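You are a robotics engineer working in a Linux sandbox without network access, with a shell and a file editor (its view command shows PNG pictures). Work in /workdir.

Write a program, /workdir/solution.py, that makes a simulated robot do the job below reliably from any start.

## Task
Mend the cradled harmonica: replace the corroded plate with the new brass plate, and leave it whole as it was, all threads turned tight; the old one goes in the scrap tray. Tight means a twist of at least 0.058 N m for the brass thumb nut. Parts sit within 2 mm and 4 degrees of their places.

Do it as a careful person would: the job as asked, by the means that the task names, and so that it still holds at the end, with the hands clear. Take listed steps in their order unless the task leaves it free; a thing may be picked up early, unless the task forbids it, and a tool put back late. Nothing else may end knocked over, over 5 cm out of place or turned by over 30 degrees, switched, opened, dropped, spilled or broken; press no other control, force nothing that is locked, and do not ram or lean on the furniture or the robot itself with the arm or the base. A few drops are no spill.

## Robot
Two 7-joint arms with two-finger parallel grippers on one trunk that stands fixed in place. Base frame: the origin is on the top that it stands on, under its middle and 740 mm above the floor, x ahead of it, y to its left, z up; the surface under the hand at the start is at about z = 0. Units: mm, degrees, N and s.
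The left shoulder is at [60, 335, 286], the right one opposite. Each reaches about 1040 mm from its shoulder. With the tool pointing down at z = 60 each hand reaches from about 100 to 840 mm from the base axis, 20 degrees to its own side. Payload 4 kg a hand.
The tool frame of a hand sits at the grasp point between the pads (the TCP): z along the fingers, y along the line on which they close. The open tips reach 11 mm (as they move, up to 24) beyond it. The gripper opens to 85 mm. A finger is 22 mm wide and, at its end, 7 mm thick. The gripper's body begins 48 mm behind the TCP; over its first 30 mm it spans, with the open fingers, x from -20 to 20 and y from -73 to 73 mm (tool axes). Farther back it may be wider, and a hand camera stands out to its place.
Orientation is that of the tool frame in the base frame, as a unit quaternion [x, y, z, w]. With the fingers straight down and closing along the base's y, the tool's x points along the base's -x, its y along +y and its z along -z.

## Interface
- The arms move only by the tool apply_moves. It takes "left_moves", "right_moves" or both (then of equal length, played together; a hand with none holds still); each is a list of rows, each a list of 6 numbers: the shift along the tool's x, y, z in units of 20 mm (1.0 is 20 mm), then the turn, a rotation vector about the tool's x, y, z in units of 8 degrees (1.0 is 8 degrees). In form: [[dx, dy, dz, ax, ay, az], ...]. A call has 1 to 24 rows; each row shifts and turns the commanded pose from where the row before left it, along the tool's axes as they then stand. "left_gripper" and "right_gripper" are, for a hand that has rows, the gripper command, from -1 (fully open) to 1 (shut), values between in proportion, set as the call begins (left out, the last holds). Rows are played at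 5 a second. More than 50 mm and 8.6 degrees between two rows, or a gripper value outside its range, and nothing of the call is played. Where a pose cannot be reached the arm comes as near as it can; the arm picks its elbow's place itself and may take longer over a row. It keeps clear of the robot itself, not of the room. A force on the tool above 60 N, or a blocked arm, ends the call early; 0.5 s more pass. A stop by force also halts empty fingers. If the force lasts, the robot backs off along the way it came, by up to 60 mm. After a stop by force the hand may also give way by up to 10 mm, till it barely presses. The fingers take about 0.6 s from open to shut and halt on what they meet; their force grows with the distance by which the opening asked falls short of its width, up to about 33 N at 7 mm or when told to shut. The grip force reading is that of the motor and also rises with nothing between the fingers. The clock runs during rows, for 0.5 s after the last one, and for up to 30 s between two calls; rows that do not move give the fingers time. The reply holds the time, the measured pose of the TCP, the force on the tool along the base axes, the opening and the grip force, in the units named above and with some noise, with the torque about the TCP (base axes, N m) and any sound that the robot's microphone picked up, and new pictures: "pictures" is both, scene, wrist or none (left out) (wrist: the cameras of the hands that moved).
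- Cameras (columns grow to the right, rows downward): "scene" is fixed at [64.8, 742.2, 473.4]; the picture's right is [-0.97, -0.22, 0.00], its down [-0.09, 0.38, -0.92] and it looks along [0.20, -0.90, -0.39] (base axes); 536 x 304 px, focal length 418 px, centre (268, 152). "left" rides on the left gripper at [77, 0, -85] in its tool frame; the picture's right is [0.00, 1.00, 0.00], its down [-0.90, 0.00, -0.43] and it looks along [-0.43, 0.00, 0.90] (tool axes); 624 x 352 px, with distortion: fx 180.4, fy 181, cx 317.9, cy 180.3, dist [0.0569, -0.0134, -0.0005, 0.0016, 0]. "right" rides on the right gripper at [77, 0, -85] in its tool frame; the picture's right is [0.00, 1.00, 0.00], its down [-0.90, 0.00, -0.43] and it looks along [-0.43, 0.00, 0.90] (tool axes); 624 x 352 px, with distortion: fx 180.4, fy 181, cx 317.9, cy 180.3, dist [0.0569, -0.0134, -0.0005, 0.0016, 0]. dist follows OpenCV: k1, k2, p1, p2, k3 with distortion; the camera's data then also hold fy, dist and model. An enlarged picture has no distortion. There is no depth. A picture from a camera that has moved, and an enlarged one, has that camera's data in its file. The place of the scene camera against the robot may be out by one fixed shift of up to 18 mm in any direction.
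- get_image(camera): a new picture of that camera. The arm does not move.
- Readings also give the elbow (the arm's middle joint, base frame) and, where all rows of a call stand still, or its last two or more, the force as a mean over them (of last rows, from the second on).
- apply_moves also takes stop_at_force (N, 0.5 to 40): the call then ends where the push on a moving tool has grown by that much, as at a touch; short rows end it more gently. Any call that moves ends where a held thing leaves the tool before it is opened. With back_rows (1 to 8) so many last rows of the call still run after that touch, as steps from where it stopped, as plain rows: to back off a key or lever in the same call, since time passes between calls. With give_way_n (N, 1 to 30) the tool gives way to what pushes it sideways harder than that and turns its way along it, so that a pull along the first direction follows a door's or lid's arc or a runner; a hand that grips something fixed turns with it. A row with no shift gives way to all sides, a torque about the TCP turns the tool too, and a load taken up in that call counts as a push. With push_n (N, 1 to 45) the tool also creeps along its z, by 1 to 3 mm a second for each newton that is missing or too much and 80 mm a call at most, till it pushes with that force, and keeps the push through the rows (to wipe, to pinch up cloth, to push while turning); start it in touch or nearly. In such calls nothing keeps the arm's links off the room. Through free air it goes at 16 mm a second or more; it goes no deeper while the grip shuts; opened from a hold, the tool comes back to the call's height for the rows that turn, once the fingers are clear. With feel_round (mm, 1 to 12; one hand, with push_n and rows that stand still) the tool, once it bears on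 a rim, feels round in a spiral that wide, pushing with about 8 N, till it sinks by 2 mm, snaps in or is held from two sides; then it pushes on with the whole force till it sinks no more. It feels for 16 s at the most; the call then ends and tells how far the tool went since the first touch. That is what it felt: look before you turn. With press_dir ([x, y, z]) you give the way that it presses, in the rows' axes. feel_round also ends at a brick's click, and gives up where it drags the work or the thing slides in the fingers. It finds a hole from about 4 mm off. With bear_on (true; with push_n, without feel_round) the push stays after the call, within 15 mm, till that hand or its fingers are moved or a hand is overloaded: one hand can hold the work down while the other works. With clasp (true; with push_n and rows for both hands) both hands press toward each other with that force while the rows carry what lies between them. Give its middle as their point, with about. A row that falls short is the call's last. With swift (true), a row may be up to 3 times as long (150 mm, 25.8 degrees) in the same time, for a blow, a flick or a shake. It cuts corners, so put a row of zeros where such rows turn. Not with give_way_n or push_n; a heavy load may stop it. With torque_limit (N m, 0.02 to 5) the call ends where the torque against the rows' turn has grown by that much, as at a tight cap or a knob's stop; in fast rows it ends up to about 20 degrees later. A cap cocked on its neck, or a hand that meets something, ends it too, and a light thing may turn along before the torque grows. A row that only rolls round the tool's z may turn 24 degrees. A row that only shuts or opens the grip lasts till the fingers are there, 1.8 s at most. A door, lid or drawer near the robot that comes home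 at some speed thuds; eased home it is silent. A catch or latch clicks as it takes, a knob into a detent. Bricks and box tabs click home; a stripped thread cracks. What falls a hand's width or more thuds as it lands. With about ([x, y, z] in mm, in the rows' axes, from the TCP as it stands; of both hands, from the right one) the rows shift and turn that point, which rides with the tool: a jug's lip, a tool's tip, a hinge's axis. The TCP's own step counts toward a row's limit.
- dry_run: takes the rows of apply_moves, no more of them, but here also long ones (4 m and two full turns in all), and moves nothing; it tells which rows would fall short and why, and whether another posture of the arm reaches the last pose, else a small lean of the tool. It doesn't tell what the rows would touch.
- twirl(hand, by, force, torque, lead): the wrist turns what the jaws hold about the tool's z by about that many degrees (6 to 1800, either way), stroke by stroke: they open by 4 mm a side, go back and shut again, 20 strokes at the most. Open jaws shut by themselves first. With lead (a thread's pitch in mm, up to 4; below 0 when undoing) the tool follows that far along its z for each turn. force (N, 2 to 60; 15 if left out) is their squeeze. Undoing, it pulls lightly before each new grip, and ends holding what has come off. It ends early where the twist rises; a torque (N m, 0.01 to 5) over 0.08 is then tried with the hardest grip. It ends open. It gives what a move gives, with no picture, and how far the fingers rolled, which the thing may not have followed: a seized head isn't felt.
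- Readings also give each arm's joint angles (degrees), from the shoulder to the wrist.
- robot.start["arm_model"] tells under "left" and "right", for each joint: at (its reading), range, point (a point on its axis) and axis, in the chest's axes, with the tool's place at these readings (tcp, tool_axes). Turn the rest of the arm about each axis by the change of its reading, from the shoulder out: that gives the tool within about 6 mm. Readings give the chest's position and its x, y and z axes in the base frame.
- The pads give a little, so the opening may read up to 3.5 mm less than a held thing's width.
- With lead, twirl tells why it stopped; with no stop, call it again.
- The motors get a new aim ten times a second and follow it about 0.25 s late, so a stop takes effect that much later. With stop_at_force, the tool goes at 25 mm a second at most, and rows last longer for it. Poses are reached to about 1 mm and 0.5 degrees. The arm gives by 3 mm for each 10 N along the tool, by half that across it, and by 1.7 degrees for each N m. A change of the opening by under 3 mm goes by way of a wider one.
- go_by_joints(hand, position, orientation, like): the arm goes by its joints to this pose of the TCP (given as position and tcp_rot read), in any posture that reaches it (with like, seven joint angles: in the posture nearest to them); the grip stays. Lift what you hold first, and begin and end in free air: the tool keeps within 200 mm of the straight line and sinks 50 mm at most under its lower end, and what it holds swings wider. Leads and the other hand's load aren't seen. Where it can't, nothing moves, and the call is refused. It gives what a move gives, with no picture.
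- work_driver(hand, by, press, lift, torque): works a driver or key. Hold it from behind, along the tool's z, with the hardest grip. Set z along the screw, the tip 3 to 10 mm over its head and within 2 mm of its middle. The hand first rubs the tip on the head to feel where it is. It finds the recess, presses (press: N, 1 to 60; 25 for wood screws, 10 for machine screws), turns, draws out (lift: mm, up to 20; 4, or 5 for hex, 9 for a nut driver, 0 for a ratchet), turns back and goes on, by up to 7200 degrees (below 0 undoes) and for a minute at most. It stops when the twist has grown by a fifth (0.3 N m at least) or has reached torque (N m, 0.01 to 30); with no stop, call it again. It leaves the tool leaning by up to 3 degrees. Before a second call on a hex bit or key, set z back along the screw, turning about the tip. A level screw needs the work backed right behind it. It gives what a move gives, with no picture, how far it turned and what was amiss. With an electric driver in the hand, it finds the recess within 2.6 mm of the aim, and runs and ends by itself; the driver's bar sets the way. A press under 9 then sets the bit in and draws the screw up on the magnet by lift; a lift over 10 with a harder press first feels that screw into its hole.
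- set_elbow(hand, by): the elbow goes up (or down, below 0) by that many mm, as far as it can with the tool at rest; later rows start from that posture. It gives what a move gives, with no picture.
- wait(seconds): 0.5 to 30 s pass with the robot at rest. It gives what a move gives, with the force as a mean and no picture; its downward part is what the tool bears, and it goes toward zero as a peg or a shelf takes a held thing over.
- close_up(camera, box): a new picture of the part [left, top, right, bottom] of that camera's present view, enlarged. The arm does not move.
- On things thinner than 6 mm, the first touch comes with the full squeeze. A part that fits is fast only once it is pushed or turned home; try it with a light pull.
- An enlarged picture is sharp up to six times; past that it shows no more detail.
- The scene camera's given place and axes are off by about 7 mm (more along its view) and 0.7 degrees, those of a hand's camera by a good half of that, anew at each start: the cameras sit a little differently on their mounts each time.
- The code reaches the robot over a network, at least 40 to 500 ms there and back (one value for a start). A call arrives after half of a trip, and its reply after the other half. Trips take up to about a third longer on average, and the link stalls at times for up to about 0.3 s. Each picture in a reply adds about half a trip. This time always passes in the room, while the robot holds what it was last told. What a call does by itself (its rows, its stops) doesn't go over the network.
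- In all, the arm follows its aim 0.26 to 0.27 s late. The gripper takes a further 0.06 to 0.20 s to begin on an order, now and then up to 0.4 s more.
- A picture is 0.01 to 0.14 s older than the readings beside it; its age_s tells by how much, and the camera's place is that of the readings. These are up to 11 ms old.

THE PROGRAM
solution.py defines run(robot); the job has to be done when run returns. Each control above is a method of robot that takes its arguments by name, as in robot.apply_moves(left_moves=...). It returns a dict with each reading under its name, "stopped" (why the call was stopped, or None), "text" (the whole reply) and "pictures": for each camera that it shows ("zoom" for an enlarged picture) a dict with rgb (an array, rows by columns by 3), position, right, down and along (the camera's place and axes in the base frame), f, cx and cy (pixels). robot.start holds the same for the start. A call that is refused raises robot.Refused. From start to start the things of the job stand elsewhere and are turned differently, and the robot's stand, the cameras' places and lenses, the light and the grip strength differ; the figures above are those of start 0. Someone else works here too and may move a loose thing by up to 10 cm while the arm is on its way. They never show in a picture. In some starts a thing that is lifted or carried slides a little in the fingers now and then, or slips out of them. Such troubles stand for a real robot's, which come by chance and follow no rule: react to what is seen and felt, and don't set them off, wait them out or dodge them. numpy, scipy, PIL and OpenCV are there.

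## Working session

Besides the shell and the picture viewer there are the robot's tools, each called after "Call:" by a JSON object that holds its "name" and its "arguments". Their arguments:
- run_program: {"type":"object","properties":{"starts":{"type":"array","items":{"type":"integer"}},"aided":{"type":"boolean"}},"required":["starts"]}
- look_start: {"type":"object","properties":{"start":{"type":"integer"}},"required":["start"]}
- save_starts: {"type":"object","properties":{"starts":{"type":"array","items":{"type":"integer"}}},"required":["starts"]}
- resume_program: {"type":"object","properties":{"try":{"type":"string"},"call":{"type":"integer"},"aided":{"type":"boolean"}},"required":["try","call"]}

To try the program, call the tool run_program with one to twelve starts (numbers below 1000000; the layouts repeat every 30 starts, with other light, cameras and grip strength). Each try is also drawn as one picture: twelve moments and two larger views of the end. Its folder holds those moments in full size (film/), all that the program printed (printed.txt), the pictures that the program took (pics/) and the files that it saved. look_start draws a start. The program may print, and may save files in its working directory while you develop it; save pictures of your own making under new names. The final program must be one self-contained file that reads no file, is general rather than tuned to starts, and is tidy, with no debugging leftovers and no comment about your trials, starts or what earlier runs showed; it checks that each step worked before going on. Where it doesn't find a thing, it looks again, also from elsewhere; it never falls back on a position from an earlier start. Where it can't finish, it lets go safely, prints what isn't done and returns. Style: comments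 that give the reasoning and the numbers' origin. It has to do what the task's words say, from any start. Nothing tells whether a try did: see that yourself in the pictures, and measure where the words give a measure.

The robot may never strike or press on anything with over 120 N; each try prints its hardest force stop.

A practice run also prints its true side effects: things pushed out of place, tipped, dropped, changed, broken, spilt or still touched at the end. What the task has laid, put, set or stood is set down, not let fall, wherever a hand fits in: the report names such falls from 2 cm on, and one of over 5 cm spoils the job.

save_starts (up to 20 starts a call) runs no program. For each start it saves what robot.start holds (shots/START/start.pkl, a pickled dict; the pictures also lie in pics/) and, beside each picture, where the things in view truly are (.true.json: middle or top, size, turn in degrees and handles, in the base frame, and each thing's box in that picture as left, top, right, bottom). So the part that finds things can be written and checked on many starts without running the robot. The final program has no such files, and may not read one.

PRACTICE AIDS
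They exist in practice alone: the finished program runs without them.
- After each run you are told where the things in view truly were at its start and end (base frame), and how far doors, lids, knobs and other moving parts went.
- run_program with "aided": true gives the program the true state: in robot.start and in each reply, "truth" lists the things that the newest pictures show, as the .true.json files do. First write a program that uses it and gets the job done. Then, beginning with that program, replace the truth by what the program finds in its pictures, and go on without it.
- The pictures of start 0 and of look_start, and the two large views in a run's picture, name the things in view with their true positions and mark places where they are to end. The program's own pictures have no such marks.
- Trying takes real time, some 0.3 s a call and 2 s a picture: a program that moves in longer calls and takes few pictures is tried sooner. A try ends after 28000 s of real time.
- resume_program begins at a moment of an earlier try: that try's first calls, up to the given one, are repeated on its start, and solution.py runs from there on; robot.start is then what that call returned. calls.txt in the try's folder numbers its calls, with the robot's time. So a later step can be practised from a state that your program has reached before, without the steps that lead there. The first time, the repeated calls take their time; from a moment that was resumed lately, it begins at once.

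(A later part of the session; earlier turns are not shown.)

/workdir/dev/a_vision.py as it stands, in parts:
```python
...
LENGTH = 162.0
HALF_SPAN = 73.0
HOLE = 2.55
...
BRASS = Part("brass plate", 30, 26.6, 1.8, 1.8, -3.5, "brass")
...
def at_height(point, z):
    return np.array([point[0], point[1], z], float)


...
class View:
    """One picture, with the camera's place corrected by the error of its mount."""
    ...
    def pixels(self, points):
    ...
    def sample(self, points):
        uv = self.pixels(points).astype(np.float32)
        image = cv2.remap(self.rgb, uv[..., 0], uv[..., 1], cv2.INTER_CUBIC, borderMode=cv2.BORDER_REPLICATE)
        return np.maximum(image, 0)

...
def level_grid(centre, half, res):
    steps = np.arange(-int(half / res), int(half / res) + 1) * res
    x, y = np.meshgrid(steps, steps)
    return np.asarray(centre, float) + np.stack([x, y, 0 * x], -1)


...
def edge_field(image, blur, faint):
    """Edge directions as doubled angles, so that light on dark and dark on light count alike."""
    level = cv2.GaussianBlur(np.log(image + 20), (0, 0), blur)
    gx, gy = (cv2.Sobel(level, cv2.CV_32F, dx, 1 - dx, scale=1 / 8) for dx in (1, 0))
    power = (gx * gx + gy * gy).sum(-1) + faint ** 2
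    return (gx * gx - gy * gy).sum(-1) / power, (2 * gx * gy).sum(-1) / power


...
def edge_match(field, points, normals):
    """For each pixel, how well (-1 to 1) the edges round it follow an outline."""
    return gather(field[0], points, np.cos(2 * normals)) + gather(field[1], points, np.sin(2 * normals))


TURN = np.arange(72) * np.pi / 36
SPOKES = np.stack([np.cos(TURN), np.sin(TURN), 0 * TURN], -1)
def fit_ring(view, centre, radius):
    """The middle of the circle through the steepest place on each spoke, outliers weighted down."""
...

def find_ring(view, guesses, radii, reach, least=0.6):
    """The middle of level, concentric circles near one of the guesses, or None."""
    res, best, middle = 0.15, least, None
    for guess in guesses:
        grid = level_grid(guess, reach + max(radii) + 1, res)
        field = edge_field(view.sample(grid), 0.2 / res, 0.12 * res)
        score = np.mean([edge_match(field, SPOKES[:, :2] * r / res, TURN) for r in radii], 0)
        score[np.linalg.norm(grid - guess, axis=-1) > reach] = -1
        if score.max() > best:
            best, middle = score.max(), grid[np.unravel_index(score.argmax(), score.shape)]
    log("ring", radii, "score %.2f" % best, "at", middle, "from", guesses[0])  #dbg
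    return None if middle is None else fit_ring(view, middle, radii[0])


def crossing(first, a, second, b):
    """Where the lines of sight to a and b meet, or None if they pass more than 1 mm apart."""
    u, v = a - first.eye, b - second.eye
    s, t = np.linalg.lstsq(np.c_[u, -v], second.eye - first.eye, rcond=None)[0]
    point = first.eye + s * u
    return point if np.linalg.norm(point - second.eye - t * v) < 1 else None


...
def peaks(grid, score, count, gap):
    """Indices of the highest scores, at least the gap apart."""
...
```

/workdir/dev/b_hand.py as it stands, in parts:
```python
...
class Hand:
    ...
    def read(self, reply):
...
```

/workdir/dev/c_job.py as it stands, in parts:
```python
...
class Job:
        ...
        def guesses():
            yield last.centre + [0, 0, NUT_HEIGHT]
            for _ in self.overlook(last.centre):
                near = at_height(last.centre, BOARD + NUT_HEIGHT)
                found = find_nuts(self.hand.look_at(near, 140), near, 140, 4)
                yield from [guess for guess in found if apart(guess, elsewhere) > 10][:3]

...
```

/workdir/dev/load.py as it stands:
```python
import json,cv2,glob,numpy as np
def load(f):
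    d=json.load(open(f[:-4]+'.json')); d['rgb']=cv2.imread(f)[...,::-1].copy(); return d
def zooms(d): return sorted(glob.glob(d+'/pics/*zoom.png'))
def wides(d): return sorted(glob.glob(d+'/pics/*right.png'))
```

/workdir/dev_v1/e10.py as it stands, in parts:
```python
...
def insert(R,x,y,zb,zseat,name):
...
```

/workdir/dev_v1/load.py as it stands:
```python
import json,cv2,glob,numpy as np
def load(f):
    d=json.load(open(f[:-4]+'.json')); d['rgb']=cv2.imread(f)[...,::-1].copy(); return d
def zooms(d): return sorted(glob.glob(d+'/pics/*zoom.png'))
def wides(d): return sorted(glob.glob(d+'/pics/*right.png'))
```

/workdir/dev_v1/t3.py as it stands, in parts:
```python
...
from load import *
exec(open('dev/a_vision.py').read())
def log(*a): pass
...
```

View /tmp/m.png

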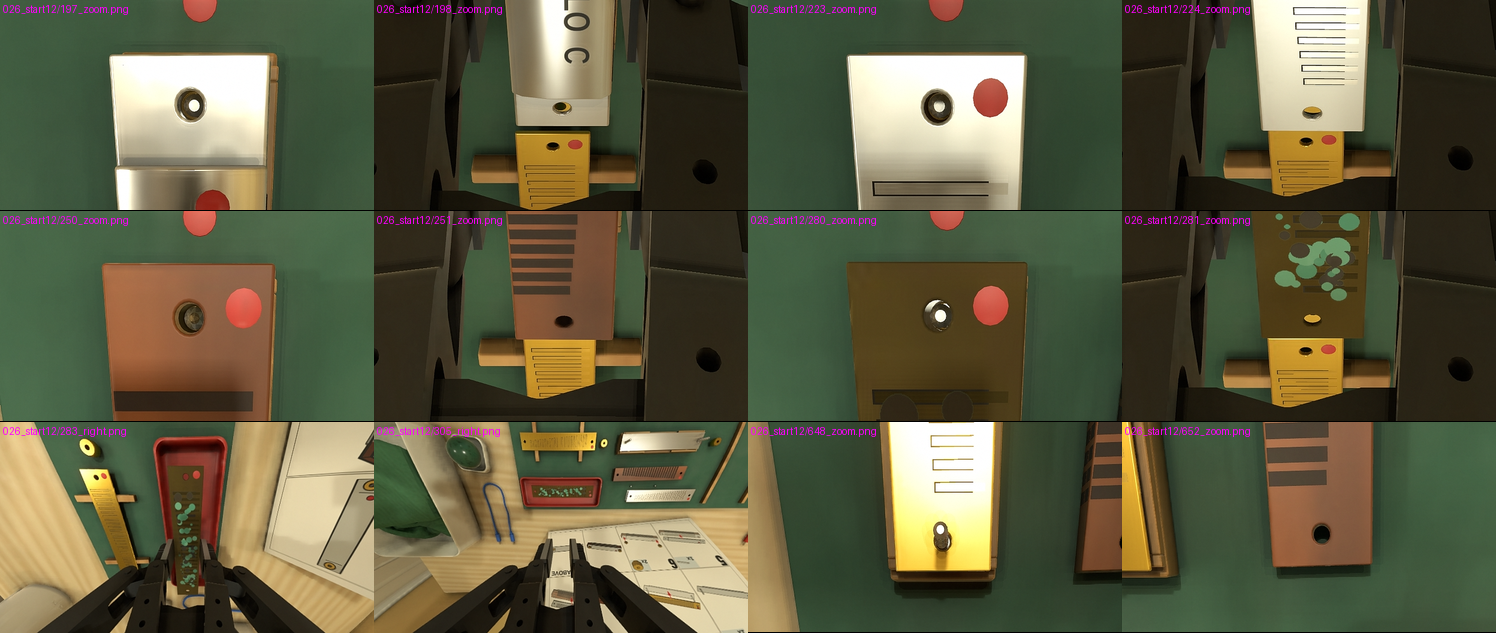

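```bash
cd /workdir && cp -r dev dev_v2 && python3 - <<'E'
import re
s=open('dev/a_vision.py').read()
old=s[s.index('def find_ring('):s.index('def crossing(')]
new='''def ring_map(view, guess, radii, reach, margin):
    """A fine grid round the guess, its edges, and how well circles about each of its points fit."""
    grid = level_grid(guess, reach + margin, FINE)
    field = edge_field(view.sample(grid), 0.2 / FINE, 0.12 * FINE)
    score = np.mean([edge_match(field, SPOKES[:, :2] * r / FINE, TURN) for r in radii], 0)
    score[np.linalg.norm(grid - guess, axis=-1) > reach] = -1
    return grid, field, score


def find_ring(radii, view, guesses, reach):
    """The middle of level, concentric circles near one of the guesses, or None."""
    best, middle = 0.6, None
    for guess in guesses:
        grid, _, score = ring_map(view, guess, radii, reach, max(radii) + 1)
        if score.max() > best:
            best, middle = score.max(), grid[np.unravel_index(score.argmax(), score.shape)]
    log("ring", radii, "score %.2f" % best, "at", middle, "from", guesses[0])  #dbg
    return None if middle is None else fit_ring(view, middle, radii[0])


def find_hole(part, view, guesses, reach):
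    """The middle of the hole in one end of the part near one of the guesses, or None.

    The red dot and the spots of rust are just as round, so the part's end has to fit as well:
    the hole lies on the middle line, 8 mm from the end.
    """
    t, end, flank = np.linspace(-0.85, 0.85, 20), LENGTH / 2 - HALF_SPAN, 0.5j * part.width
    turns = np.radians(np.arange(0, 360, 2))[:, None]
    rim = np.r_[end + t * flank, t * end + flank, t * end - flank] * np.exp(1j * turns) / FINE
    normals = 2 * (turns + np.repeat([0, np.pi / 2, np.pi / 2], len(t)))
    best, middle = 0.65, None
    for guess in guesses:
        grid, field, ring = ring_map(view, guess, [HOLE], reach, 18)
        for at in peaks(grid, ring, 4, 3):
            on = (np.rint(at[0] + rim.imag).astype(int), np.rint(at[1] + rim.real).astype(int))
            if ring[at] > 0.5:
                score = (ring[at] + (field[0][on] * np.cos(normals) + field[1][on] * np.sin(normals)).mean(1).max()) / 2
                ALL.append((score, ring[at], grid[at]))  #dbg
                if score > best:
                    best, middle = score, grid[at]
    log("hole", "score %.2f" % best, "at", middle, "from", guesses[0])  #dbg
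    return None if middle is None else fit_ring(view, middle, HOLE)


'''
s=s.replace(old,new)
s=s.replace('TURN = np.arange(72)','FINE = 0.15\nALL = []  #dbg\nTURN = np.arange(72)')
open('dev/a_vision.py','w').write(s)
E
cat > /tmp/t_hole.py <<'E'
import sys,re,time
sys.path.insert(0,'/workdir/dev')
from load import *
exec(open('/workdir/dev/a_vision.py').read())
def log(*a): pass
np.set_printoptions(precision=2, suppress=True, linewidth=200)
run=sys.argv[1]
txt=open(run+'/log.txt').read()
mount=np.array([float(x) for x in re.search(r'mount \[(.*?)\]',txt).group(1).split()])
lines=txt.split('\n')
zs=zooms(run); k=0; seen=[]
for i,l in enumerate(lines):
    if 'close_up' in l:
        f=zs[k]; k+=1
        m=re.match(r'ring \[2.55\] score (\S+) at (.*) from \[(.*)\]',lines[i+1])
        if not m: continue
        g=np.array([float(x) for x in m.group(3).split()])
        v=View(load(f),mount)
        if g[2]==1: 
            continue
        ALL.clear(); t=time.time()
        h=find_hole(BRASS,v,[g]+[at_height(g,z) for z in range(4,60,9)] if g[2]<50 else [g],15)
        a=sorted(ALL,key=lambda x:-x[0])
        if h is None: print(f[-12:],'none',['%.2f'%x[0] for x in a[:1]]); continue
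        other=[x for x in a if np.linalg.norm(v.pixels(x[2])-v.pixels(h))>25]
        print(f[-12:],'best %.2f ring %.2f'%a[0][:2],h,'next','%.2f'%other[0][0] if other else None,'%.1fs'%(time.time()-t))
E
python3 /tmp/t_hole.py runs/026_start12
```

```text
197_zoom.png best 0.75 ring 0.97 [265.34 118.06  52.6 ] next None 0.2s
198_zoom.png best 0.70 ring 0.91 [265.59 -27.72  52.6 ] next None 0.2s
223_zoom.png best 0.99 ring 0.99 [265.83 117.51  54.61] next 0.54 0.2s
224_zoom.png best 0.94 ring 0.90 [265.33 -28.92  54.19] next 0.53 0.2s
250_zoom.png best 0.73 ring 0.93 [264.93 118.18  63.1 ] next 0.38 0.2s
251_zoom.png best 0.73 ring 0.97 [264.52 -27.5   62.9 ] next None 0.1s
280_zoom.png best 0.88 ring 0.78 [265.38 118.17  53.8 ] next 0.46 0.2s
281_zoom.png best 0.87 ring 0.81 [265.17 -27.46  54.  ] next 0.55 0.2s
295_zoom.png best 0.94 ring 0.94 [ 361.85 -233.79   13.  ] next 0.60 1.2s
299_zoom.png best 0.92 ring 0.89 [362.24 -88.02  13.  ] next 0.68 1.4s
310_zoom.png best 0.96 ring 0.95 [ 361.97 -233.74   13.  ] next 0.63 1.3s
314_zoom.png best 0.95 ring 0.94 [362.19 -87.95  13.  ] next 0.68 1.2s
319_zoom.png best 0.93 ring 0.92 [ 361.77 -233.61   13.  ] next None 1.2s
323_zoom.png best 0.91 ring 0.89 [362.24 -87.57  13.  ] next 0.66 1.3s
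328_zoom.png best 0.94 ring 0.91 [ 361.47 -233.9    13.8 ] next 0.65 1.1s
334_zoom.png best 0.93 ring 0.90 [362.43 -87.78  13.  ] next 0.65 1.2s
342_zoom.png best 0.94 ring 0.93 [ 361.87 -233.75   13.  ] next 0.63 1.2s
346_zoom.png best 0.95 ring 0.94 [362.4  -87.97  13.  ] next 0.70 1.2s
351_zoom.png best 0.97 ring 0.95 [ 361.89 -233.82   13.  ] next 0.55 1.2s
355_zoom.png best 0.93 ring 0.90 [362.23 -87.72  13.  ] next 0.68 1.2s
364_zoom.png best 0.99 ring 0.98 [ 261.05 -242.37   18.8 ] next None 1.1s
370_zoom.png best 0.99 ring 0.98 [260.75 -96.11  18.8 ] next 0.70 1.0s
380_zoom.png best 0.98 ring 0.98 [ 260.88 -242.77   13.  ] next None 1.2s
386_zoom.png best 0.97 ring 0.98 [261.03 -96.08  13.  ] next 0.71 1.2s
391_zoom.png none []
394_zoom.png best 0.95 ring 0.93 [ 361.3  -233.89   13.  ] next 0.59 1.2s
399_zoom.png best 0.94 ring 0.93 [362.3  -87.77  13.  ] next 0.70 1.2s
403_zoom.png best 0.96 ring 0.97 [323.81 -26.39   4.  ] next None 1.2s
408_zoom.png best 0.89 ring 0.97 [323.63 119.3    4.  ] next 0.56 1.3s
412_zoom.png best 0.95 ring 0.92 [ 361.78 -233.91   15.73] next 0.64 1.5s
416_zoom.png best 0.93 ring 0.92 [361.93 -88.05  13.  ] next 0.69 1.1s
426_zoom.png best 0.97 ring 0.99 [ 260.73 -242.78   13.  ] next None 1.0s
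432_zoom.png best 0.98 ring 0.99 [260.74 -95.99  13.  ] next 0.68 1.1s
457_zoom.png best 0.99 ring 0.98 [324.67 -26.04  20.8 ] next None 1.1s
462_zoom.png best 0.99 ring 0.98 [324.75 119.77  20.8 ] next 0.63 1.5s
503_zoom.png best 0.97 ring 0.95 [319.26 -26.78  20.8 ] next None 1.3s
507_zoom.png best 0.97 ring 0.96 [323.21 119.19  20.8 ] next 0.68 1.0s
550_zoom.png best 0.97 ring 0.96 [326.09 -27.85  20.8 ] next None 1.0s
555_zoom.png best 0.96 ring 0.95 [318.95 117.8   20.8 ] next 0.68 1.3s
607_zoom.png best 0.97 ring 0.97 [326.7  -27.89  20.8 ] next None 1.1s
611_zoom.png best 0.97 ring 0.96 [316.77 117.73  20.8 ] next 0.61 1.2s
631_zoom.png best 0.97 ring 0.97 [264.72  93.02  53.8 ] next 0.45 0.1s
632_zoom.png best 0.88 ring 0.88 [265.68 -51.64  53.6 ] next None 0.1s
652_zoom.png best 0.95 ring 0.98 [325.82 -25.98   4.  ] next None 1.2s
656_zoom.png best 0.85 ring 0.97 [322.78 119.67  13.  ] next 0.57 1.3s
675_zoom.png best 0.69 ring 0.94 [266.78  99.23  62.1 ] next 0.30 0.1s
676_zoom.png none ['0.57']
693_zoom.png best 0.99 ring 0.98 [374.46  19.44  16.6 ] next None 1.3s
697_zoom.png best 0.98 ring 0.97 [375.05 165.26  16.6 ] next 0.65 1.2s
730_zoom.png best 0.98 ring 0.96 [378.62  17.87  13.  ] next None 1.4s
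735_zoom.png best 0.95 ring 0.94 [371.21 164.32  13.  ] next 0.64 1.3s
746_zoom.png best 0.97 ring 0.96 [378.91  18.26  13.  ] next None 1.1s
750_zoom.png best 0.95 ring 0.94 [371.34 164.44  13.  ] next 0.61 1.2s
777_zoom.png best 0.98 ring 0.97 [374.57  18.01  13.  ] next None 1.2s
782_zoom.png best 0.90 ring 0.88 [367.99 164.18  13.  ] next 0.60 1.3s
```

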